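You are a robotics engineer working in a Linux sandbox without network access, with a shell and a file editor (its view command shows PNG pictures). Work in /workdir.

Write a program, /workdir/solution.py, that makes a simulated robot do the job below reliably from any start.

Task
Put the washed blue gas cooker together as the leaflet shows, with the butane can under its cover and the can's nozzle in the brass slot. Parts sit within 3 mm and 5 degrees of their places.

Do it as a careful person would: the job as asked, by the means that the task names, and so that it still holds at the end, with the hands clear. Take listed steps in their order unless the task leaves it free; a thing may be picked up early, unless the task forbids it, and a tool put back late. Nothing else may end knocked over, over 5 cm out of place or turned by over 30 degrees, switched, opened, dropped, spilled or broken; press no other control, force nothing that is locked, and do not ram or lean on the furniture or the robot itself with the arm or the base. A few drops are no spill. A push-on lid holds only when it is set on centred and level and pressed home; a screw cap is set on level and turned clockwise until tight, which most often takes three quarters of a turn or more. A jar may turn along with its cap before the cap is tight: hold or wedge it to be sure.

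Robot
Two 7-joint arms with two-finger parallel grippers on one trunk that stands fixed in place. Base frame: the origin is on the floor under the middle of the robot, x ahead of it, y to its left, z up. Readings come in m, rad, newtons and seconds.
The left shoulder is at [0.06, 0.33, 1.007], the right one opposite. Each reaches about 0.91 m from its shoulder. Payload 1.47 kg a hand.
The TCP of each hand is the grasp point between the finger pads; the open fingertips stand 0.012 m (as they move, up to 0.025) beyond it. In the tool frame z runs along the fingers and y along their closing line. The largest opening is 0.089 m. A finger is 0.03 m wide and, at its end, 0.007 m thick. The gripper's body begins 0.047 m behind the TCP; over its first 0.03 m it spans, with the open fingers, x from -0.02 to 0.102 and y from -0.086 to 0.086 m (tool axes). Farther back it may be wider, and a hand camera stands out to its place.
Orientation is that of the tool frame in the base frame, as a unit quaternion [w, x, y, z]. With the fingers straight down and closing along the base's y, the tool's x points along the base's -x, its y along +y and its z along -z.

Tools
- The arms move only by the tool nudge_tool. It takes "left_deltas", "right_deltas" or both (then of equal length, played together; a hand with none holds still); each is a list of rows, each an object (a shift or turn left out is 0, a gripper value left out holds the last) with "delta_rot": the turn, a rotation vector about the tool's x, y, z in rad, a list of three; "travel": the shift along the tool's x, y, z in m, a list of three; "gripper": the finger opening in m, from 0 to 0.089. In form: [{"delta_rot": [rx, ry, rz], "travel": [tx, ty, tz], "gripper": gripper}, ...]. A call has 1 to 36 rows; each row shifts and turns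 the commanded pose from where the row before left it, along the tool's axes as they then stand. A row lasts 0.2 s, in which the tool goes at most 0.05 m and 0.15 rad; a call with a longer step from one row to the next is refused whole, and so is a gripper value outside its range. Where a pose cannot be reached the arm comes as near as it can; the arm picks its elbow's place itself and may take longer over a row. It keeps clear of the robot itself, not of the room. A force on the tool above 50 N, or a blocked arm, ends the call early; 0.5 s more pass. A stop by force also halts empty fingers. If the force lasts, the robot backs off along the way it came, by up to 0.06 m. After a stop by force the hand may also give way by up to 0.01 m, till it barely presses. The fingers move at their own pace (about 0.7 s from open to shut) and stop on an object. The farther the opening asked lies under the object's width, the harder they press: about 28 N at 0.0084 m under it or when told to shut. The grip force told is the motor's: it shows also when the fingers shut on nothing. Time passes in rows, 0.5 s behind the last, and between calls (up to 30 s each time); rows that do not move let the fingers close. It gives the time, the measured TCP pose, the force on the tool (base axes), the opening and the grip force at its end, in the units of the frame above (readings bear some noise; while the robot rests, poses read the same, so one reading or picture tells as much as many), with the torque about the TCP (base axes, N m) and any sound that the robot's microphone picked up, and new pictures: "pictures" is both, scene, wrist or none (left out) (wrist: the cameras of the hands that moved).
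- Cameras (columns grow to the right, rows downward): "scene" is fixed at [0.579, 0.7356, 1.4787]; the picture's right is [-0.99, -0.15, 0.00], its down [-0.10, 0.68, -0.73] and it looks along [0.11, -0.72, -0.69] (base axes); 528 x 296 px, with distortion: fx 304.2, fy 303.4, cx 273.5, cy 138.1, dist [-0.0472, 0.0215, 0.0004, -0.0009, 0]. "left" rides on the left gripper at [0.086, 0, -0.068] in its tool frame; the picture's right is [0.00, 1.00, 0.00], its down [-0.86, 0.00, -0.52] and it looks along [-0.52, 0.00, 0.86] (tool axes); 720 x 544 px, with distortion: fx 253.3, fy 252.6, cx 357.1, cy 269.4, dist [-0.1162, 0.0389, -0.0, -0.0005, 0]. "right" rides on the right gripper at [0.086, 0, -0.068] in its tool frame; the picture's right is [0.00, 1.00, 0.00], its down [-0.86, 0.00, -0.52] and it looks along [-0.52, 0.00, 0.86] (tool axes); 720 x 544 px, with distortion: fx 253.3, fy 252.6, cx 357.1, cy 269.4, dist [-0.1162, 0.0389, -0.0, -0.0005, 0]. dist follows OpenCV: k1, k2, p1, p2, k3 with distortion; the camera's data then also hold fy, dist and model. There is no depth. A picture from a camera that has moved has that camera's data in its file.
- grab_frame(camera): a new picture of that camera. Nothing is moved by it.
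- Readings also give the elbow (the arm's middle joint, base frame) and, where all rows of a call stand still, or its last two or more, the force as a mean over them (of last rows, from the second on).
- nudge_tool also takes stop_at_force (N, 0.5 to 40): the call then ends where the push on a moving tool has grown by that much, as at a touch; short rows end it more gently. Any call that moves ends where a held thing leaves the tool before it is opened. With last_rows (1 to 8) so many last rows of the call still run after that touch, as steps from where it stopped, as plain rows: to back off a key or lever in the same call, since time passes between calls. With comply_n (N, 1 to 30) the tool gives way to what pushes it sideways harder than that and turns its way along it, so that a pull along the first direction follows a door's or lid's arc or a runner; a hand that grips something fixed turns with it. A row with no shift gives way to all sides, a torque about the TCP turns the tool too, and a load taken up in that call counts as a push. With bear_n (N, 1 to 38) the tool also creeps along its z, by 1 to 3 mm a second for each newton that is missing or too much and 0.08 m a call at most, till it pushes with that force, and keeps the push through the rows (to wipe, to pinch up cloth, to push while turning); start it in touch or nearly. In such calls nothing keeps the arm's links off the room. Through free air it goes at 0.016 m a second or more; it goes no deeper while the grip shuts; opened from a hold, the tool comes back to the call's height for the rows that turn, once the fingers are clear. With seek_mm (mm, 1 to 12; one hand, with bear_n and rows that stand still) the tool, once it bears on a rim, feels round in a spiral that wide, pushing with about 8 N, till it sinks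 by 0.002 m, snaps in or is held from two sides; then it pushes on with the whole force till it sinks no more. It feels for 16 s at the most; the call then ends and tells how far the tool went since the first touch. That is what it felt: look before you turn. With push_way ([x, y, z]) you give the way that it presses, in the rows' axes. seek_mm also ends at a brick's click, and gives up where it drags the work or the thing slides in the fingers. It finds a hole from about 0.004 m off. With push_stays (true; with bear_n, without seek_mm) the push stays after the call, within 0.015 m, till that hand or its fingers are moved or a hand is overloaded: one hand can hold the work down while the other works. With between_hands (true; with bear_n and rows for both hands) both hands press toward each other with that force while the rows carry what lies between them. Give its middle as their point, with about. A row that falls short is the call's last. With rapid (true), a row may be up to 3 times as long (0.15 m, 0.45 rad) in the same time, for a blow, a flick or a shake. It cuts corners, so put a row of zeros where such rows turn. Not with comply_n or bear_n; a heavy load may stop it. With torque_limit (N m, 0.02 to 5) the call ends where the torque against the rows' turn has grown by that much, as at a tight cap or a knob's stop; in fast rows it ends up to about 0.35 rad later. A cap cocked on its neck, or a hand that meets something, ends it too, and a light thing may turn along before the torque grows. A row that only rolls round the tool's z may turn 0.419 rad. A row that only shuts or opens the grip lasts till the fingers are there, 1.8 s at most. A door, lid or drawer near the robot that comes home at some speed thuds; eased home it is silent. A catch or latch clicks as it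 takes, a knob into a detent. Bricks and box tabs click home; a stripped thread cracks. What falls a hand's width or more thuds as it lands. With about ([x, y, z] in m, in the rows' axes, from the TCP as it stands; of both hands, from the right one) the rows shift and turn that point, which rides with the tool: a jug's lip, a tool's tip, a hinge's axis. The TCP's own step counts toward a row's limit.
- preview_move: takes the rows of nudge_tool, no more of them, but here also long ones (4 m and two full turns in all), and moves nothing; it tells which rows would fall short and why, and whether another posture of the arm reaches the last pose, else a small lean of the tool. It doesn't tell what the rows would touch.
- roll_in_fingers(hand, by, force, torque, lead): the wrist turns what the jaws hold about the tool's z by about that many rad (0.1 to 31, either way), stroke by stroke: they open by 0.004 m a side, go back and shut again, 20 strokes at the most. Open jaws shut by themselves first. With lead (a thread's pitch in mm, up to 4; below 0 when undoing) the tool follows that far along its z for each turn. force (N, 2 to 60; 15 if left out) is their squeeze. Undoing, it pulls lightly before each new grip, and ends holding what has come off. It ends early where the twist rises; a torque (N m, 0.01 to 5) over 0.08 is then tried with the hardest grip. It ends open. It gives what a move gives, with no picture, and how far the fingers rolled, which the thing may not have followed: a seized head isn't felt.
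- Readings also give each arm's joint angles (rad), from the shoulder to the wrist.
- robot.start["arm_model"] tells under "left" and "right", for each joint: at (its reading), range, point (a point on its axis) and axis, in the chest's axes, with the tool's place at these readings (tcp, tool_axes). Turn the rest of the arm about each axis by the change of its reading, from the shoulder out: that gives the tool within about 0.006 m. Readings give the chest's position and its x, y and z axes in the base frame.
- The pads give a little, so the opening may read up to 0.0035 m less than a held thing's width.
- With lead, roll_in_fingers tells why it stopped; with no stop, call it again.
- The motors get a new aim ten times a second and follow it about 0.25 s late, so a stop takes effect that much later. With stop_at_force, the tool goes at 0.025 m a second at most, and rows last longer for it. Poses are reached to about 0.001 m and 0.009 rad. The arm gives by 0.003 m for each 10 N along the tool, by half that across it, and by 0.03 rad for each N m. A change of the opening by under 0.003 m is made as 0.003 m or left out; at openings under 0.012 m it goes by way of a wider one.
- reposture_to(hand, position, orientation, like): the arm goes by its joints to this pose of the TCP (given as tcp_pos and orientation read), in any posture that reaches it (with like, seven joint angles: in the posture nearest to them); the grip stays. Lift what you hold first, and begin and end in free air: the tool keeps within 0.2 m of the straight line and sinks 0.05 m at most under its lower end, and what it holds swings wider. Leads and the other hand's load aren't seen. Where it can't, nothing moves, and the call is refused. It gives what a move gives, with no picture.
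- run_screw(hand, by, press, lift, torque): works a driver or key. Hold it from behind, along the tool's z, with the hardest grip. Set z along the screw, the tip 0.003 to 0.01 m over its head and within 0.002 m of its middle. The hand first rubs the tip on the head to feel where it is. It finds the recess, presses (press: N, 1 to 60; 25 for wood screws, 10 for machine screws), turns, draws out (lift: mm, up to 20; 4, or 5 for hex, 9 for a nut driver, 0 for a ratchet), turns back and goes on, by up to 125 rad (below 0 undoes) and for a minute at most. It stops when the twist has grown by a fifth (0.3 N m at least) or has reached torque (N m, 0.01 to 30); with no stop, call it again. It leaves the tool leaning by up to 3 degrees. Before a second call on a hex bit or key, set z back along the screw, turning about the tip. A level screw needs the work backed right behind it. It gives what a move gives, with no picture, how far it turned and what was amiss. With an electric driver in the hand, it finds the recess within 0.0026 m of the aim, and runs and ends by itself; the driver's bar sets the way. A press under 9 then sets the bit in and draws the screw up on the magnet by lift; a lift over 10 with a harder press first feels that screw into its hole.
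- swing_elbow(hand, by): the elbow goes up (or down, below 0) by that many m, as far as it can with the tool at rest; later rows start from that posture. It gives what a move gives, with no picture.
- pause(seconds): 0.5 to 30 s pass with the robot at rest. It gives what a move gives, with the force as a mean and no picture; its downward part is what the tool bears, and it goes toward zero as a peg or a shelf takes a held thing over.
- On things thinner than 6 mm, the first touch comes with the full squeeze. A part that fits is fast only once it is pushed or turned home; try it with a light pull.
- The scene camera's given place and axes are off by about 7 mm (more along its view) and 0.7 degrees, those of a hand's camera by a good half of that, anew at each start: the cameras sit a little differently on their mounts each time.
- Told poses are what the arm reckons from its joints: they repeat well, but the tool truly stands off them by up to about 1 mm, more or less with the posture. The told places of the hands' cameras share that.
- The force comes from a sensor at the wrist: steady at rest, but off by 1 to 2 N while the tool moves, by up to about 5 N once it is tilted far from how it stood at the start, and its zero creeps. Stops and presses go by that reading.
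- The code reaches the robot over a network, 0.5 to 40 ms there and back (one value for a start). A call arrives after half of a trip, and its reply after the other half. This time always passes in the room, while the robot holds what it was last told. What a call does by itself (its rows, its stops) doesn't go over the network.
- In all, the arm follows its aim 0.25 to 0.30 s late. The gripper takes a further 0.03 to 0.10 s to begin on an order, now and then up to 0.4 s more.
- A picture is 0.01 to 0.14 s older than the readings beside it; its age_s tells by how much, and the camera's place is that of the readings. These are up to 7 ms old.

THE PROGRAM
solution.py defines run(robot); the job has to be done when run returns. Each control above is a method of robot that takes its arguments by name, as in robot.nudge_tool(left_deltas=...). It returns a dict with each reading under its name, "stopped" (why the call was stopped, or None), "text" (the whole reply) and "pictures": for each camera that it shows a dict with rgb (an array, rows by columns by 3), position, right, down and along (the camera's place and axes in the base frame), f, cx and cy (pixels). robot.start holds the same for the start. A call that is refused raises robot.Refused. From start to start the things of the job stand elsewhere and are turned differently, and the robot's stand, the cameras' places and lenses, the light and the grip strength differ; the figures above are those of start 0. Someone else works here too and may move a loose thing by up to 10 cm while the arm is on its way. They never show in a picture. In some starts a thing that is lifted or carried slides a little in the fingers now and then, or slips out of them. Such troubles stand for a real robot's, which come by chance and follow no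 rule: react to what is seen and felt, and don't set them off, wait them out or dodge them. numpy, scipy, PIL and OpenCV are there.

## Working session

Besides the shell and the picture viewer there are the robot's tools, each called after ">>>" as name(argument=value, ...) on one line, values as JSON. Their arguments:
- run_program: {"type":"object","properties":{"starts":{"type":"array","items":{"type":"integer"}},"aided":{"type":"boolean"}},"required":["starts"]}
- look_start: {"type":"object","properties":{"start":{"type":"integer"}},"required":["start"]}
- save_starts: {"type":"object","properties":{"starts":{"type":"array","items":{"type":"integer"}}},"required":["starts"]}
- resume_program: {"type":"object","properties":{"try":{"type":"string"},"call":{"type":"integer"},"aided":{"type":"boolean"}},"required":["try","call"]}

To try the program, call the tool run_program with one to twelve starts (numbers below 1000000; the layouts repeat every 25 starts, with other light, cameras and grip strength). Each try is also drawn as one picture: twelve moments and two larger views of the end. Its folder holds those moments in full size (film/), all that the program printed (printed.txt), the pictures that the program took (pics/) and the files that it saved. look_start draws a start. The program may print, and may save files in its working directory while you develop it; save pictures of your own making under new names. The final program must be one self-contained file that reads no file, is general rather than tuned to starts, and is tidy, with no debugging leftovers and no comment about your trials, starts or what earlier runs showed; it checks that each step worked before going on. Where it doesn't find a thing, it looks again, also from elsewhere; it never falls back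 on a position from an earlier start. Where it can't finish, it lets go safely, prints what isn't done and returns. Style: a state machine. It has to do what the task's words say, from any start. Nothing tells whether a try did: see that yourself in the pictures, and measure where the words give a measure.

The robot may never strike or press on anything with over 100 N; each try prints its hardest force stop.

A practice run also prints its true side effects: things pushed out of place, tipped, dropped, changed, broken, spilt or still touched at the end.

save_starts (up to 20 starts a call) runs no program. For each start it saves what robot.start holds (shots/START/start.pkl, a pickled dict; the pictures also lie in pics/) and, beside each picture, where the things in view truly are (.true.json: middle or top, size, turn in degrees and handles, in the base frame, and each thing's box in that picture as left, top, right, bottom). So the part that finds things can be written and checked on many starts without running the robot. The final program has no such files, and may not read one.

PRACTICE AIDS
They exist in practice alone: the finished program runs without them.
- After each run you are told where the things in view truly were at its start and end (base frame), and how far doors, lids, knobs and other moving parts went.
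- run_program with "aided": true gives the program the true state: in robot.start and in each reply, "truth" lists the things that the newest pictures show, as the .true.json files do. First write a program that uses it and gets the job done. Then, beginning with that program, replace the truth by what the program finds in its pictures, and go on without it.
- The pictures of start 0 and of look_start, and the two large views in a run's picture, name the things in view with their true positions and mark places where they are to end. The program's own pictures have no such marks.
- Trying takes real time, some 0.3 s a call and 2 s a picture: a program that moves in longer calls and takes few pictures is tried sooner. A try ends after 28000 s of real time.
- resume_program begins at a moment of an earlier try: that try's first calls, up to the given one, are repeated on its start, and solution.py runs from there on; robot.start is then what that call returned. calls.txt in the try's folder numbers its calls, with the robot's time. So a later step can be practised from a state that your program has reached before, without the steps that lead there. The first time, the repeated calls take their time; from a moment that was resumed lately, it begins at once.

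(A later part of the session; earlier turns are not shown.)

>>> run_program(starts=[2100,2101,2102,2103,2104,2105,2106,2107,2108,2109,2110,2111])

```text
start 2100: the program ran to its end; ended at 892 s after 493 calls; force stops 0; side effects: none; picture: runs/046_start2100/film.png
truly, at the start (base frame, m): blue cooker body middle [0.69, -0.009, 0.793], turned -91.0 degrees; round drip pan middle [0.779, 0.223, 0.76], turned -91.0 degrees; black pan support middle [0.763, -0.246, 0.78], turned -91.0 degrees; silver burner cup middle [0.53, 0.054, 0.76], turned 78.0 degrees; brass flame ring middle [0.729, 0.388, 0.76], turned 160.0 degrees; black burner cap middle [0.644, 0.36, 0.759], turned 81.0 degrees; green butane can middle [0.631, -0.209, 0.82], turned 39.0 degrees; blue can cover middle [0.633, -0.368, 0.794], turned 84.0 degrees
truly, at the end (base frame, m): blue cooker body middle [0.69, -0.009, 0.793], turned -91.0 degrees; round drip pan middle [0.7, 0.033, 0.826], turned -107.0 degrees; black pan support middle [0.7, 0.031, 0.849], turned -91.0 degrees; silver burner cup middle [0.699, 0.033, 0.833], turned 32.0 degrees; brass flame ring middle [0.699, 0.033, 0.847], turned 117.0 degrees; black burner cap middle [0.699, 0.033, 0.857], turned 96.0 degrees; blue can cover middle [0.697, -0.097, 0.82], turned 89.0 degrees
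The drip pan is in place.
The silver cup is in place.
The brass ring is in place.
Setback in LIFT: the part has left the hand.
Setback in CARRY: the part has left the hand.
The black cap is in place.
The pan support is in place.
The butane can is in place.
Setback in CARRY: the part has left the hand.
Setback in CARRY: the part has left the hand.
The can cover is in place.
The cooker is put together.

start 2101: the program ran to its end; ended at 550 s after 303 calls; force stops 0; side effects: none; picture: runs/046_start2101/film.png
truly, at the start (base frame, m): blue cooker body middle [0.739, 0.117, 0.793], turned 2.0 degrees; round drip pan middle [0.785, 0.325, 0.76], turned -90.0 degrees; black pan support middle [0.754, -0.119, 0.78], turned -81.0 degrees; silver burner cup middle [0.53, 0.398, 0.761], turned -80.0 degrees; brass flame ring middle [0.71, 0.511, 0.76], turned 140.0 degrees; black burner cap middle [0.594, 0.546, 0.75], turned 154.0 degrees; green butane can middle [0.584, -0.117, 0.82], turned 101.0 degrees; blue can cover middle [0.721, -0.316, 0.794], turned 162.0 degrees
truly, at the end (base frame, m): blue cooker body middle [0.674, 0.12, 0.793], turned 6.0 degrees; round drip pan middle [0.631, 0.124, 0.826], turned -129.0 degrees; black pan support middle [0.632, 0.125, 0.849], turned 6.0 degrees; silver burner cup middle [0.631, 0.124, 0.833], turned 137.0 degrees; brass flame ring middle [0.631, 0.124, 0.847], turned 103.0 degrees; black burner cap middle [0.632, 0.124, 0.857], turned 113.0 degrees; blue can cover middle [0.76, 0.137, 0.82], turned -175.0 degrees
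The drip pan is in place.
The silver cup is in place.
The brass ring is in place.
The black cap is in place.
The pan support is in place.
The butane can is in place.
The can cover is in place.
The cooker is put together.

start 2102: the program ran to its end; ended at 595 s after 322 calls; force stops 0; side effects: none; picture: runs/046_start2102/film.png
truly, at the start (base frame, m): blue cooker body middle [0.552, -0.058, 0.793], turned -6.0 degrees; round drip pan middle [0.662, 0.179, 0.76], turned -77.0 degrees; black pan support middle [0.68, -0.295, 0.78], turned -90.0 degrees; silver burner cup middle [0.451, 0.155, 0.764], turned -57.0 degrees; brass flame ring middle [0.603, 0.335, 0.76], turned -176.0 degrees; black burner cap middle [0.513, 0.245, 0.759], turned -57.0 degrees; green butane can middle [0.507, -0.305, 0.82], turned 13.0 degrees; blue can cover middle [0.603, -0.465, 0.794], turned 3.0 degrees; yellow prep board middle [0.61, -0.06, 0.746], turned -90.0 degrees
truly, at the end (base frame, m): blue cooker body middle [0.553, -0.057, 0.793], turned -6.0 degrees; round drip pan middle [0.512, -0.044, 0.826], turned -96.0 degrees; black pan support middle [0.511, -0.042, 0.849], turned -97.0 degrees; silver burner cup middle [0.512, -0.044, 0.833], turned -83.0 degrees; brass flame ring middle [0.513, -0.044, 0.847], turned 148.0 degrees; black burner cap middle [0.513, -0.044, 0.857], turned -84.0 degrees; blue can cover middle [0.641, -0.058, 0.82], turned -7.0 degrees
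Setback in LIFT: the part has left the hand.
The drip pan is in place.
The silver cup is in place.
The brass ring is in place.
The black cap is in place.
Setback in CARRY: the part has left the hand.
The pan support is in place.
The butane can is in place.
The can cover is in place.
The cooker is put together.

start 2103: the program ran to its end; ended at 652 s after 369 calls; force stops 0; side effects: none; picture: runs/046_start2103/film.png
truly, at the start (base frame, m): blue cooker body middle [0.593, -0.021, 0.793], turned -91.0 degrees; round drip pan middle [0.68, 0.213, 0.76], turned -91.0 degrees; black pan support middle [0.67, -0.257, 0.78], turned -91.0 degrees; silver burner cup middle [0.449, 0.167, 0.764], turned 79.0 degrees; brass flame ring middle [0.533, 0.317, 0.76], turned 89.0 degrees; black burner cap middle [0.524, 0.431, 0.754], turned -127.0 degrees; green butane can middle [0.452, -0.246, 0.82], turned 77.0 degrees; blue can cover middle [0.578, -0.391, 0.794], turned -91.0 degrees; yellow prep board middle [0.602, -0.021, 0.746], turned -91.0 degrees
truly, at the end (base frame, m): blue cooker body middle [0.593, -0.021, 0.793], turned -91.0 degrees; round drip pan middle [0.602, 0.02, 0.826], turned -103.0 degrees; black pan support middle [0.602, 0.021, 0.849], turned -91.0 degrees; silver burner cup middle [0.602, 0.02, 0.833], turned 57.0 degrees; brass flame ring middle [0.602, 0.02, 0.847], turned 52.0 degrees; black burner cap middle [0.602, 0.02, 0.857], turned 161.0 degrees; blue can cover middle [0.601, -0.109, 0.82], turned -91.0 degrees
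The drip pan is in place.
The silver cup is in place.
Setback in LIFT: the part has left the hand.
The brass ring is in place.
The black cap is in place.
The pan support is in place.
The butane can is in place.
Setback in LIFT: the part has left the hand.
Setback in CARRY: the part has left the hand.
The can cover is in place.
The cooker is put together.

start 2104: the program ran to its end; ended at 519 s after 308 calls; force stops 0; side effects: none; picture: runs/046_start2104/film.png
truly, at the start (base frame, m): blue cooker body middle [0.679, 0.008, 0.793], turned 88.0 degrees; round drip pan middle [0.785, 0.225, 0.76], turned -90.0 degrees; black pan support middle [0.78, -0.245, 0.78], turned -90.0 degrees; silver burner cup middle [0.553, 0.358, 0.764], turned -176.0 degrees; brass flame ring middle [0.661, 0.264, 0.76], turned -87.0 degrees; black burner cap middle [0.653, 0.383, 0.759], turned 30.0 degrees; green butane can middle [0.665, -0.187, 0.82], turned 12.0 degrees; blue can cover middle [0.69, -0.42, 0.794], turned 150.0 degrees
truly, at the end (base frame, m): blue cooker body middle [0.679, 0.008, 0.793], turned 88.0 degrees; round drip pan middle [0.668, -0.035, 0.826], turned -109.0 degrees; black pan support middle [0.669, -0.034, 0.849], turned -92.0 degrees; silver burner cup middle [0.669, -0.034, 0.833], turned 61.0 degrees; brass flame ring middle [0.669, -0.035, 0.847], turned 160.0 degrees; black burner cap middle [0.669, -0.035, 0.857], turned 142.0 degrees; blue can cover middle [0.674, 0.095, 0.82], turned 88.0 degrees
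The drip pan is in place.
The silver cup is in place.
The brass ring is in place.
The black cap is in place.
The pan support is in place.
The butane can is in place.
The can cover is in place.
The cooker is put together.

start 2105: the program ran to its end; ended at 654 s after 376 calls; force stops 0; side effects: none; picture: runs/046_start2105/film.png
truly, at the start (base frame, m): blue cooker body middle [0.651, -0.11, 0.793], turned -90.0 degrees; round drip pan middle [0.735, 0.125, 0.76], turned -90.0 degrees; black pan support middle [0.742, -0.343, 0.78], turned 81.0 degrees; silver burner cup middle [0.503, -0.081, 0.764], turned 83.0 degrees; brass flame ring middle [0.538, 0.154, 0.76], turned -102.0 degrees; black burner cap middle [0.719, 0.27, 0.759], turned -65.0 degrees; green butane can middle [0.503, -0.165, 0.82], turned -9.0 degrees; blue can cover middle [0.567, -0.46, 0.794], turned -142.0 degrees
truly, at the end (base frame, m): blue cooker body middle [0.651, -0.11, 0.793], turned -90.0 degrees; round drip pan middle [0.659, -0.068, 0.826], turned -115.0 degrees; black pan support middle [0.66, -0.068, 0.849], turned 90.0 degrees; silver burner cup middle [0.66, -0.068, 0.833], turned 71.0 degrees; brass flame ring middle [0.66, -0.069, 0.847], turned -120.0 degrees; black burner cap middle [0.66, -0.069, 0.857], turned -89.0 degrees; green butane can middle [0.657, -0.199, 0.81], turned 90.0 degrees; blue can cover middle [0.661, -0.197, 0.82], turned -90.0 degrees
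Setback in CARRY: the part has left the hand.
The drip pan is in place.
The silver cup is in place.
The brass ring is in place.
Setback in CARRY: the part has left the hand.
The black cap is in place.
The pan support is in place.
The butane can is in place.
Setback in CARRY: the part has left the hand.
The can cover is in place.
The cooker is put together.

start 2106: the program ran to its end; ended at 480 s after 279 calls; force stops 0; side effects: none; picture: runs/046_start2106/film.png
truly, at the start (base frame, m): blue cooker body middle [0.675, 0.03, 0.793], turned 1.0 degrees; round drip pan middle [0.768, 0.287, 0.76], turned -91.0 degrees; black pan support middle [0.754, -0.183, 0.78], turned -91.0 degrees; silver burner cup middle [0.555, 0.247, 0.764], turned 84.0 degrees; brass flame ring middle [0.653, 0.348, 0.76], turned 75.0 degrees; black burner cap middle [0.607, 0.44, 0.759], turned -16.0 degrees; green butane can middle [0.579, -0.175, 0.82], turned 146.0 degrees; blue can cover middle [0.758, -0.352, 0.794], turned -109.0 degrees
truly, at the end (base frame, m): blue cooker body middle [0.675, 0.03, 0.793], turned 1.0 degrees; round drip pan middle [0.634, 0.038, 0.826], turned -111.0 degrees; black pan support middle [0.633, 0.039, 0.849], turned -89.0 degrees; silver burner cup middle [0.633, 0.038, 0.833], turned 64.0 degrees; brass flame ring middle [0.634, 0.037, 0.847], turned 49.0 degrees; black burner cap middle [0.634, 0.038, 0.857], turned -77.0 degrees; blue can cover middle [0.764, 0.04, 0.82], turned -179.0 degrees
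The drip pan is in place.
The silver cup is in place.
The brass ring is in place.
The black cap is in place.
The pan support is in place.
The butane can is in place.
The can cover is in place.
The cooker is put together.

start 2107: the program ran to its end; ended at 703 s after 386 calls; force stops 0; side effects: none; picture: runs/046_start2107/film.png
truly, at the start (base frame, m): blue cooker body middle [0.601, -0.01, 0.793], turned -90.0 degrees; round drip pan middle [0.652, 0.22, 0.76], turned 104.0 degrees; black pan support middle [0.68, -0.245, 0.78], turned -90.0 degrees; silver burner cup middle [0.429, 0.157, 0.761], turned -102.0 degrees; brass flame ring middle [0.623, 0.392, 0.76], turned 106.0 degrees; black burner cap middle [0.537, 0.421, 0.759], turned 117.0 degrees; green butane can middle [0.531, -0.227, 0.82], turned -41.0 degrees; blue can cover middle [0.501, -0.394, 0.794], turned 92.0 degrees; yellow prep board middle [0.61, -0.01, 0.746], turned -90.0 degrees
truly, at the end (base frame, m): blue cooker body middle [0.601, -0.01, 0.793], turned -90.0 degrees; round drip pan middle [0.61, 0.032, 0.826], turned 92.0 degrees; black pan support middle [0.61, 0.032, 0.849], turned 0.0 degrees; silver burner cup middle [0.61, 0.032, 0.833], turned 153.0 degrees; brass flame ring middle [0.61, 0.031, 0.847], turned 73.0 degrees; black burner cap middle [0.61, 0.032, 0.857], turned 10.0 degrees; blue can cover middle [0.61, -0.099, 0.82], turned 90.0 degrees
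Setback in LIFT: the part has left the hand.
The drip pan is in place.
The silver cup is in place.
Setback in LIFT: the part has left the hand.
The brass ring is in place.
The black cap is in place.
The pan support is in place.
The butane can is in place.
Setback in CARRY: the part has left the hand.
The can cover is in place.
The cooker is put together.

start 2108: the program ran to its end; ended at 441 s after 261 calls; force stops 0; side effects: none; picture: runs/046_start2108/film.png
truly, at the start (base frame, m): blue cooker body middle [0.651, -0.06, 0.793], turned -90.0 degrees; round drip pan middle [0.735, 0.175, 0.76], turned -90.0 degrees; black pan support middle [0.73, -0.295, 0.78], turned -90.0 degrees; silver burner cup middle [0.575, 0.12, 0.764], turned -90.0 degrees; brass flame ring middle [0.55, 0.218, 0.76], turned 143.0 degrees; black burner cap middle [0.548, 0.333, 0.759], turned -62.0 degrees; green butane can middle [0.566, -0.24, 0.82], turned -172.0 degrees; blue can cover middle [0.716, -0.463, 0.794], turned -113.0 degrees
truly, at the end (base frame, m): blue cooker body middle [0.651, -0.06, 0.793], turned -90.0 degrees; round drip pan middle [0.659, -0.019, 0.826], turned -114.0 degrees; black pan support middle [0.66, -0.018, 0.849], turned -90.0 degrees; silver burner cup middle [0.66, -0.018, 0.833], turned -101.0 degrees; brass flame ring middle [0.659, -0.019, 0.847], turned 169.0 degrees; black burner cap middle [0.659, -0.019, 0.857], turned 28.0 degrees; green butane can middle [0.656, -0.149, 0.81], turned -90.0 degrees; blue can cover middle [0.66, -0.148, 0.82], turned -90.0 degrees
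The drip pan is in place.
The silver cup is in place.
The brass ring is in place.
The black cap is in place.
The pan support is in place.
The butane can is in place.
The can cover is in place.
The cooker is put together.

start 2109: the program ran to its end; ended at 649 s after 364 calls; force stops 0; side effects: none; picture: runs/046_start2109/film.png
truly, at the start (base frame, m): blue cooker body middle [0.629, -0.068, 0.793], turned 22.0 degrees; round drip pan middle [0.735, 0.175, 0.76], turned -90.0 degrees; black pan support middle [0.73, -0.295, 0.78], turned -90.0 degrees; silver burner cup middle [0.53, 0.206, 0.764], turned -166.0 degrees; brass flame ring middle [0.53, 0.395, 0.755], turned 150.0 degrees; black burner cap middle [0.643, 0.313, 0.759], turned -4.0 degrees; green butane can middle [0.522, -0.268, 0.82], turned -78.0 degrees; blue can cover middle [0.686, -0.468, 0.794], turned 75.0 degrees; yellow prep board middle [0.66, -0.06, 0.746], turned -90.0 degrees
truly, at the end (base frame, m): blue cooker body middle [0.629, -0.068, 0.793], turned 22.0 degrees; round drip pan middle [0.587, -0.076, 0.826], turned -109.0 degrees; black pan support middle [0.587, -0.077, 0.849], turned -68.0 degrees; silver burner cup middle [0.587, -0.076, 0.833], turned 159.0 degrees; brass flame ring middle [0.587, -0.076, 0.847], turned 65.0 degrees; black burner cap middle [0.587, -0.077, 0.857], turned -33.0 degrees; green butane can middle [0.711, -0.033, 0.81], turned -158.0 degrees; blue can cover middle [0.707, -0.028, 0.82], turned -158.0 degrees
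The drip pan is in place.
Setback in CARRY: the part has left the hand.
The silver cup is in place.
The brass ring is in place.
The black cap is in place.
The pan support is in place.
The butane can is in place.
Setback in LIFT: the part has left the hand.
The can cover is in place.
The cooker is put together.

start 2110: the program ran to its end; ended at 432 s after 242 calls; force stops 0; side effects: none; picture: runs/046_start2110/film.png
truly, at the start (base frame, m): blue cooker body middle [0.647, 0.004, 0.793], turned -91.0 degrees; round drip pan middle [0.734, 0.238, 0.76], turned -91.0 degrees; black pan support middle [0.722, -0.232, 0.78], turned -91.0 degrees; silver burner cup middle [0.491, 0.378, 0.76], turned 169.0 degrees; brass flame ring middle [0.541, 0.286, 0.76], turned 37.0 degrees; black burner cap middle [0.607, 0.431, 0.759], turned 34.0 degrees; green butane can middle [0.527, -0.201, 0.82], turned -55.0 degrees; blue can cover middle [0.673, -0.404, 0.794], turned 147.0 degrees; yellow prep board middle [0.656, 0.004, 0.746], turned -91.0 degrees
truly, at the end (base frame, m): blue cooker body middle [0.647, 0.004, 0.793], turned -91.0 degrees; round drip pan middle [0.656, 0.045, 0.826], turned -112.0 degrees; black pan support middle [0.657, 0.045, 0.849], turned -1.0 degrees; silver burner cup middle [0.656, 0.045, 0.833], turned 24.0 degrees; brass flame ring middle [0.656, 0.045, 0.847], turned 11.0 degrees; black burner cap middle [0.656, 0.045, 0.857], turned -4.0 degrees; blue can cover middle [0.655, -0.085, 0.82], turned 89.0 degrees
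The drip pan is in place.
The silver cup is in place.
The brass ring is in place.
The black cap is in place.
The pan support is in place.
The butane can is in place.
The can cover is in place.
The cooker is put together.

start 2111: the program ran to its end; ended at 438 s after 240 calls; force stops 0; side effects: none; picture: runs/046_start2111/film.png
truly, at the start (base frame, m): blue cooker body middle [0.645, -0.056, 0.793], turned -91.0 degrees; round drip pan middle [0.733, 0.178, 0.76], turned -91.0 degrees; black pan support middle [0.721, -0.292, 0.78], turned -91.0 degrees; silver burner cup middle [0.506, 0.207, 0.764], turned 138.0 degrees; brass flame ring middle [0.566, 0.362, 0.76], turned -14.0 degrees; black burner cap middle [0.672, 0.312, 0.759], turned -7.0 degrees; green butane can middle [0.496, -0.268, 0.82], turned 92.0 degrees; blue can cover middle [0.535, -0.403, 0.794], turned 128.0 degrees; yellow prep board middle [0.654, -0.056, 0.746], turned -91.0 degrees
truly, at the end (base frame, m): blue cooker body middle [0.645, -0.056, 0.793], turned -91.0 degrees; round drip pan middle [0.656, -0.014, 0.826], turned -106.0 degrees; black pan support middle [0.655, -0.014, 0.849], turned -91.0 degrees; silver burner cup middle [0.655, -0.014, 0.833], turned 57.0 degrees; brass flame ring middle [0.655, -0.014, 0.847], turned -113.0 degrees; black burner cap middle [0.655, -0.014, 0.857], turned -47.0 degrees; green butane can middle [0.648, -0.144, 0.81], turned -91.0 degrees; blue can cover middle [0.652, -0.144, 0.82], turned -91.0 degrees
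The drip pan is in place.
The silver cup is in place.
The brass ring is in place.
The black cap is in place.
The pan support is in place.
The butane can is in place.
The can cover is in place.
The cooker is put together.
```

View /workdir/runs/046_start2100/film.png

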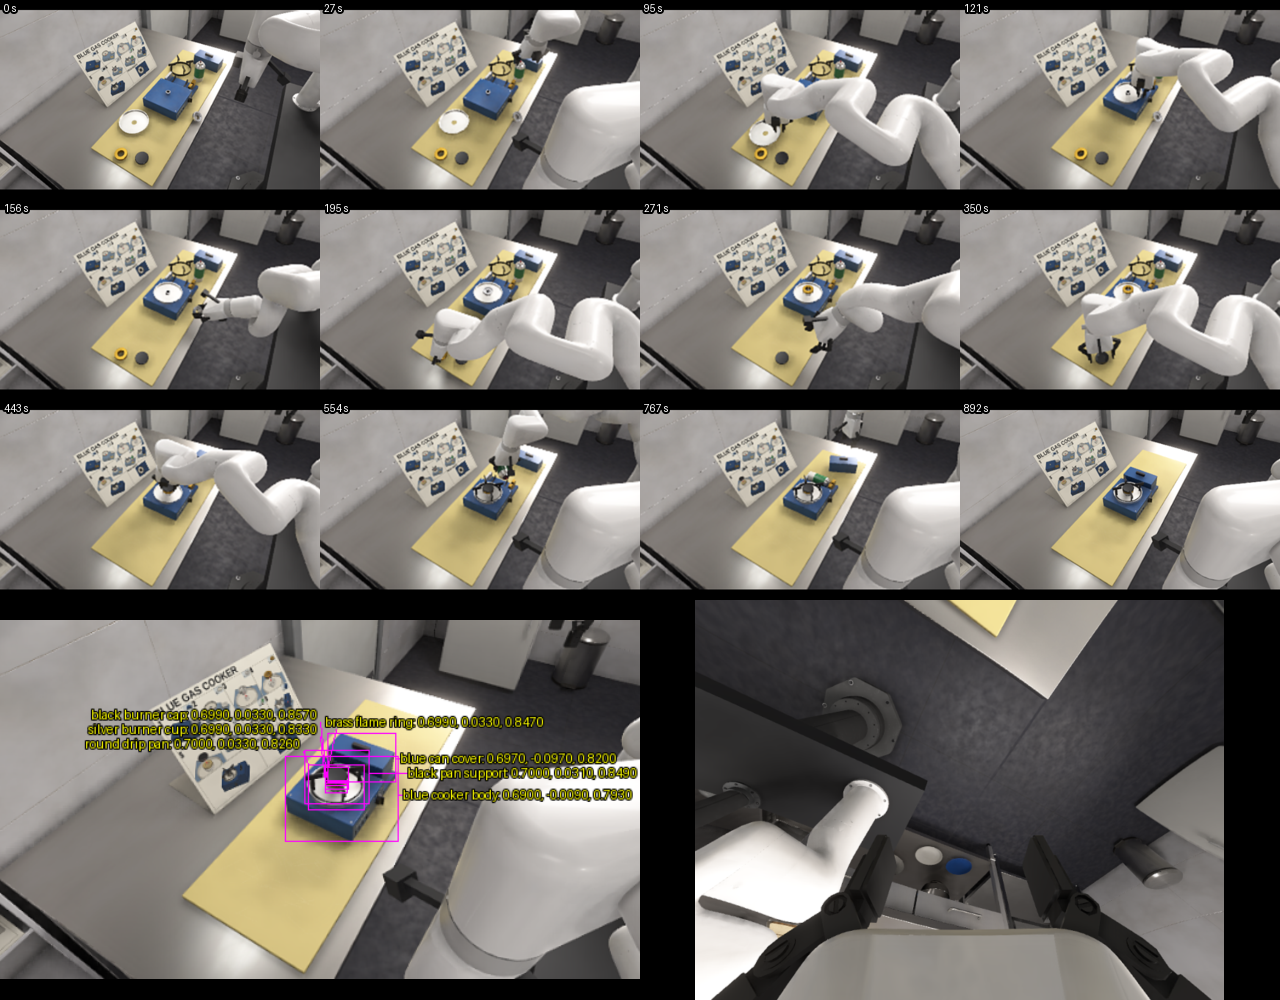

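```bash
cd /workdir && ls runs/046_start2100 runs/046_start2100/film; ls runs/046_start2100/pics | tail -5; tail -12 runs/046_start2100/calls.txt | cut -c1-200; sed -n 1,190p src/d_models.py
```

```text
runs/046_start2100:
calls.txt
film
film.png
pics
printed.txt
solution.py

runs/046_start2100/film:
00_0s.png
01_27s.png
02_95s.png
03_121s.png
04_156s.png
05_195s.png
06_271s.png
07_350s.png
08_443s.png
09_554s.png
10_767s.png
11_892s.png
517_right.png
527_left.json
527_left.png
533_left.json
533_left.png
482 881.9 s reposture_to
483 881.9 s preview_move
484 884.0 s nudge_tool
485 885.0 s nudge_tool
486 885.7 s preview_move
487 887.7 s nudge_tool
488 889.8 s reposture_to
489 889.9 s preview_move
490 890.6 s nudge_tool
491 891.4 s nudge_tool
492 891.4 s preview_move
493 892.2 s nudge_tool

# ---------------------------------------------------------------------------------------------- the hand

WIDE_OPEN = 0.0889
FINGER_TIP, PAD_HALF = 11.3 * MM, 15 * MM
NOMINAL_MOUNT = pose([0.0866, 0, -0.068], np.array([[0, 1, 0], [-0.8557, 0, -0.5175], [-0.5175, 0, 0.8557]]).T)


def finger_reach(opening):
    """How much farther the fingers stand out than when wide open: they swing on links."""
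    return math.sqrt(0.055 ** 2 - (0.035465 - (WIDE_OPEN - opening) / 2) ** 2) - 0.042039


@functools.lru_cache(maxsize=64)
def hand_shape(opening):
    """The hand as its own camera sees it."""
    w, out = opening / 2 / MM, finger_reach(opening) / MM
    solids = [Box((-27, 27), (-54, 54), (-150, -46), radius=6)]
    for s in (-1, 1):
        solids += [Box((-15.1, 15.1), (s * (w + 0.1), s * (w + 7.8)), (out - 27, out + 11.1), BLACK, 1.2, 1.5),
                   Box((-9.7, 9.7), (s * (w + 3), s * (w + 12.9)), (out - 36, out - 1.1), BLACK, 0.8, 3),
                   Box((-17, 17), (s * (w + 1), s * (w + 20)), (out - 50, out - 26)),
                   Box((-10, 10), (s * (w + 10), s * (w + 42)), (out - 70, out - 33)),
                   Box((-17, 17), (s * min(12, w + 2), s * (w + 20)), (-70, out - 40))]
    return Shape(solids)


def whole_hand(opening):
    """The hand with its camera and wrist, for the other hand to keep off."""
    camera, wrist = Box((-65, 105), (-25, 25), (-125, -60)), Box((-48, 48), (-48, 48), (-290, -120))
    return Shape(hand_shape(opening).solids + [camera, wrist])


def balls(xs, ys, zs, radius):
    return np.array([(*p, radius) for p in itertools.product(xs, ys, zs)], float) * MM


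@functools.lru_cache(maxsize=64)
def hand_balls(opening):
    """Balls (x, y, z, radius) that fill the hand with its camera and wrist."""
    w, out = opening / 2 / MM, finger_reach(opening) / MM
    knuckle_y, knuckle_z = np.interp(w, (0, 28, 44.5), (46, 69, 78)), np.interp(w, (0, 28, 44.5), (-48, -55, -69))
    rows = [balls((-13, 13), np.linspace(-40, 40, 7), (-59,), 12),
            balls((-14, 14), (-34, 0, 34), (-80, -105, -130), 21), balls((0,), (0,), (-160, -200, -240), 48),
            balls((-50,), (-12, 12), (-92, -110), 13), balls((55, 72), (0,), (-100,), 12),
            balls((78,), (-9, 9), (-78,), 8), balls((90,), (-9, 9), (-68, -88), 8), balls((98,), (-9, 9), (-77,), 8)]
    for s in (-1, 1):
        pad = out + np.array([10.5, 6, 0, -8, -17, -25])
        rows += [balls(np.linspace(-14, 14, 8), (s * (w + 1), s * (w + 6.5)), pad, 1),
                 balls((-6.5, 0, 6.5), (s * (w + 10),), out + np.array([-2, -8, -15, -22]), 2.8),
                 balls((-9, 0, 9), (s * (w + 11),), (out - 33,), 7.5), balls((0,), (s * (w + 25),), (out - 47,), 9),
                 balls((0,), (s * knuckle_y,), (knuckle_z,), 9)]
    return np.vstack(rows)


class Grip:
    """A way to hold a part: the tool's pose in the part's frame, and the finger openings that go with it.

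    The pads close along the y axis of base, on a band that stands along its z axis.  The tool leans about the
    closing line, camera up for a positive lean, and the pads' lowest corner is at the height low."""

    def __init__(self, base, width, low, lean, wide, loose, cost=0.0):
        self.width, self.wide, self.loose = width * MM, wide * MM, loose * MM
        self.cost = cost + (lean / 50) ** 2
        R = rot(Y * lean * DEG) @ FINGERS_DOWN
        side = 1 if lean >= 0 else -1
        corner = np.array([side * PAD_HALF * (1 - abs(lean) / 45), 0, low * MM])
        tip = corner + side * PAD_HALF * R[:, 0]
        self.tool = base @ pose(tip - (FINGER_TIP + finger_reach(self.width)) * R[:, 2], R)


# ------------------------------------------------------------------------------- the cooker and its parts
# The body's frame lies under the middle of its box: x points to the can's bay, -y to the front with the knob.
# A part's frame lies under its middle as it stands upright.

POST_X, DECK, BAY_X, BAY_FLOOR = -42.3, 66.2, 87.8, 26.7


def at(x=0.0, y=0.0, z=0.0, turn=0.0):
    return pose(np.array([x, y, z]) * MM, rot(Z * turn * DEG))


class Thing:
    """Something to find in pictures.  Its colour shows in a blob of some radius round a point of it."""

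    def __init__(self, name, shape, colour, blob_at, blob_radius, symmetry):
        self.name, self.shape, self.colour = name, shape, colour
        self.blob_at, self.blob_radius = np.array(blob_at) * MM, blob_radius * MM
        self.round = symmetry is None
        self.period = 2 * math.pi / (symmetry or 24)
        self.turns = np.array([turn_z(k * self.period) for k in range(symmetry or 24)])


class Part(Thing):
    """A loose part.  It first meets the cooker at entry over its seat, stands a push of that many newtons on the
    way in, and may be let go from caught downward.  Its back grips take it when it lies on its back."""

    def __init__(self, *look, seat, entry, caught, push, grips, back_grips=()):
        super().__init__(*look)
        self.seat, self.entry, self.caught, self.push = seat, entry * MM, caught * MM, push
        self.grips, self.back_grips = ([grip for grip in some if self.fits(grip)] for some in (grips, back_grips))

    def fits(self, grip):
        spheres = hand_balls(grip.wide)
        return (self.shape.distance(apply(grip.tool, spheres[:, :3])) - spheres[:, 3]).min() > MM


def body_shape():
    solids = [Box((-129.7, 45.8), (-94.6, 94.6), (5.6, DECK), BLUE, 3.7, 6),
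              Box((-125, 129.7), (-94.6, 94.6), (5.6, BAY_FLOOR), BLUE, 3.7, 6),
              Lathe([(7.6, 60), (12, 60), (12, 80.5), (9.5, 83), (7.6, 83, 0, 1)], SILVER, 2.5, (POST_X, 0)),
              Box((BAY_X - 10, BAY_X + 10), (-78.8, -62.4), (18, 53.2), ANY, 0.5, 3),
              Box((BAY_X - 34.2, BAY_X + 34.2), (65.3, 78.5), (18, 67.1), SILVER, 3, 4),
              Box((0, 32), (-114, -94), (18, 52))]
    for s in (-1, 1):
        solids.append(Box((BAY_X + s * 4.6, BAY_X + s * 34), (-78.8, -62.4), (18, 70.7), ANY, 3, 4))
        solids += [Box((x - 5, x + 5), (s * 70, s * 80), (0, 8), BLACK, 0, 12) for x in (-110, 110)]
        solids += [Box((BAY_X + s * 28, BAY_X + s * 32), (y - 3, y + 3), (18, 50), BLACK, 0, 4) for y in (-30.2, 44.9)]
    return Shape(solids)


def support_shape():
    solids = [Lathe([(61.7, 0), (65, 0), (65, 12.6, 0.5), (61.7, 12.6, 0.5)], BLACK, 4)]
    for k in range(4):
        frame = at(turn=45 + 90 * k)
        solids += [Box((54.5, 62.8), (-2.3, 2.3), (0, 44.5), BLACK, 0.7, 4, frame=frame),
                   Box((33.4, 77.6), (-2.2, 2.2), (42.5, 57), BLACK, 0.7, 4, frame=frame)]
    return Shape(solids)


def overturned(height):
    return pose(Z * height * MM, rot(X * math.pi))


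def disc_grips(width, low, base=np.eye(4)):
    return [Grip(base, width, low, lean, wide, width + 14, cost)
            for lean in (-15, 0, 15, 30, 45, 60) for wide, cost in ((width + 26, 0), (width + 12, 0.5))]


BOARD_THICKNESS = 12 * MM
BOARD = Thing("board", Shape([Box((-160, 160), (-440, 440), (-12, 0), YELLOW, 0.5, 12)]), YELLOW, (0, 0, 0), 150, 2)
BODY = Part("cooker body", body_shape(), BLUE, (POST_X, 0, 60), 90, 1, seat=at(), entry=0, caught=0, push=0,
            grips=[Grip(at(POST_X, turn=turn), 24, DECK + 6, lean, 60, 50)
                   for turn in range(0, 360, 15) for lean in (0, 20, 40)])
FEET = np.array([(x, y, 0) for x in (-110, 110) for y in (-75, 75)]) * MM
LYING = pose(rotation=np.array([Z, -Y, X]).T)

PAN = Part("drip pan", Shape([Lathe([(12.7, 0), (69.8, 0, 1), (70.8, 16, 0.8), (68, 16, 0.8), (66.9, 3.1, 0, 1),
                                     (12.7, 3.1)], SILVER, 4)]), SILVER, (0, 0, 6), 70, None,
           seat=at(POST_X, 0, DECK), entry=17, caught=10, push=4,
           grips=[Grip(at(y=s * 68.2), 4, 5, lean, 26, 18) for s in (-1, 1) for lean in (0, 15, 30)])
CUP = Part("silver cup", Shape([Lathe([(12.2, 0), (17.7, 0, 0.5), (17.7, 13.4), (26, 13.4, 0.5), (26, 24, 1, 1),
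                                       (19.8, 24, 1, 1), (19.8, 16.9), (12.2, 16.9, 0, 1)], SILVER, 2.5)]),
           SILVER, (0, 0, 14), 26, None,
           seat=at(POST_X, 0, DECK + 3), entry=14, caught=8, push=7,
           grips=disc_grips(52, 6), back_grips=disc_grips(52, 3, overturned(24)))
RING = Part("brass ring", Shape([Lathe([(14.1, 0), (18.7, 0, 0.5), (18.7, 6.4), (27, 6.4, 0.3), (27, 15.7),
                                        (25.7, 17, 0, 1), (15.3, 17, 0, 1), (14.1, 15.8)], BRASS, 2.5)]),
            BRASS, (0, 0, 12), 27, None,
            seat=at(POST_X, 0, DECK + 3 + 17.6), entry=6.5, caught=3.5, push=3.5,
            grips=disc_grips(54, 3.5), back_grips=disc_grips(54, 3, overturned(17)))
CAP = Part("black cap", Shape([Lathe([(0, 0), (12.5, 0), (12.5, 7.2), (28, 7.2), (28, 11.7), (25.7, 14, 0, 1),
                                      (0, 14)], BLACK, 2.5)]),
           BLACK, (0, 0, 11), 28, None,
           seat=at(POST_X, 0, DECK + 3 + 17.6 + 9.8), entry=7.2, caught=4.2, push=3.5,
           grips=disc_grips(56, 3.5), back_grips=disc_grips(56, 2.3, overturned(14)))
SUPPORT = Part("pan support", support_shape(), BLACK, (0, 0, 10), 70, 4,
               seat=at(POST_X, 0, DECK + 3), entry=13, caught=7, push=4,
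               grips=[Grip(at(turn=45) @ at(x=54, turn=turn), 4.5, 36, lean, 30, 22)
                      for turn in (0, 180) for lean in (-15, 0, 15, 30, 45, 60)],
               back_grips=[Grip(overturned(57) @ at(x=63.3, turn=turn), 3.3, 43, lean, 28, 22)
                           for turn in (90, 270) for lean in (0, 30, 60)])
CAN = Part("butane can", Shape([Lathe([(0, 0), (28, 0, 2), (28, 36.4, 0, 1), (28, 99.7, 0, 1), (28, 104), (23.9, 113.8),
                                       (15.1, 119.5), (16.1, 119.5), (16.1, 124.4, 0.5, 1), (2.7, 124.4), (2.7, 137),
                                       (0, 137)], ANY, 3)]), GREEN, (0, 0, 68), 28, None,
           seat=at(BAY_X, 63.7, 57.5, -90) @ LYING, entry=40, caught=6, push=5,
           grips=[Grip(at(z=z) @ LYING @ at(turn=turn), 56, -11, lean, 86, 58, abs(z - 62) / 20)
                  for z in (62, 72) for turn in (0, 180) for lean in range(-60, 61, 15)])
COVER = Part("can cover", Shape([Box((-37.8, 37.8), (-81.8, 81.8), (0, 68), BLUE, 0.3, 5, True),
                                 Box((-6.7, 6.7), (-24.8, 24.8), (64, 84), BLACK, 2.9, 3)], hollow=True),
             BLUE, (0, 0, 62), 38, 2,
             seat=at(BAY_X, 0, BAY_FLOOR), entry=60, caught=8, push=3.5,
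             grips=[Grip(at(turn=turn), width, 70, lean, width + 30, width + 16, cost)
                    for turn, width, cost in ((90, 13.4, 0), (0, 49.6, 1.2)) for lean in range(-45, 61, 15)],
             back_grips=[Grip(overturned(68) @ at(turn=90), 75.6, 28, lean, 88.5, 86) for lean in (-30, 0, 30)])
PARTS = (PAN, CUP, RING, CAP, SUPPORT, CAN, COVER)

# The table under the board, and the room behind the board where the leaflet leans; both in the board's frame.
TABLE = Shape([Box((-230, 800), (-900, 900), (-80, -12))])
LEAFLET = Shape([Box((0, 60), (-340, 340), (0, 335), frame=at(180, 0, -12) @ pose(rotation=rot(Y * 35 * DEG)))])
```

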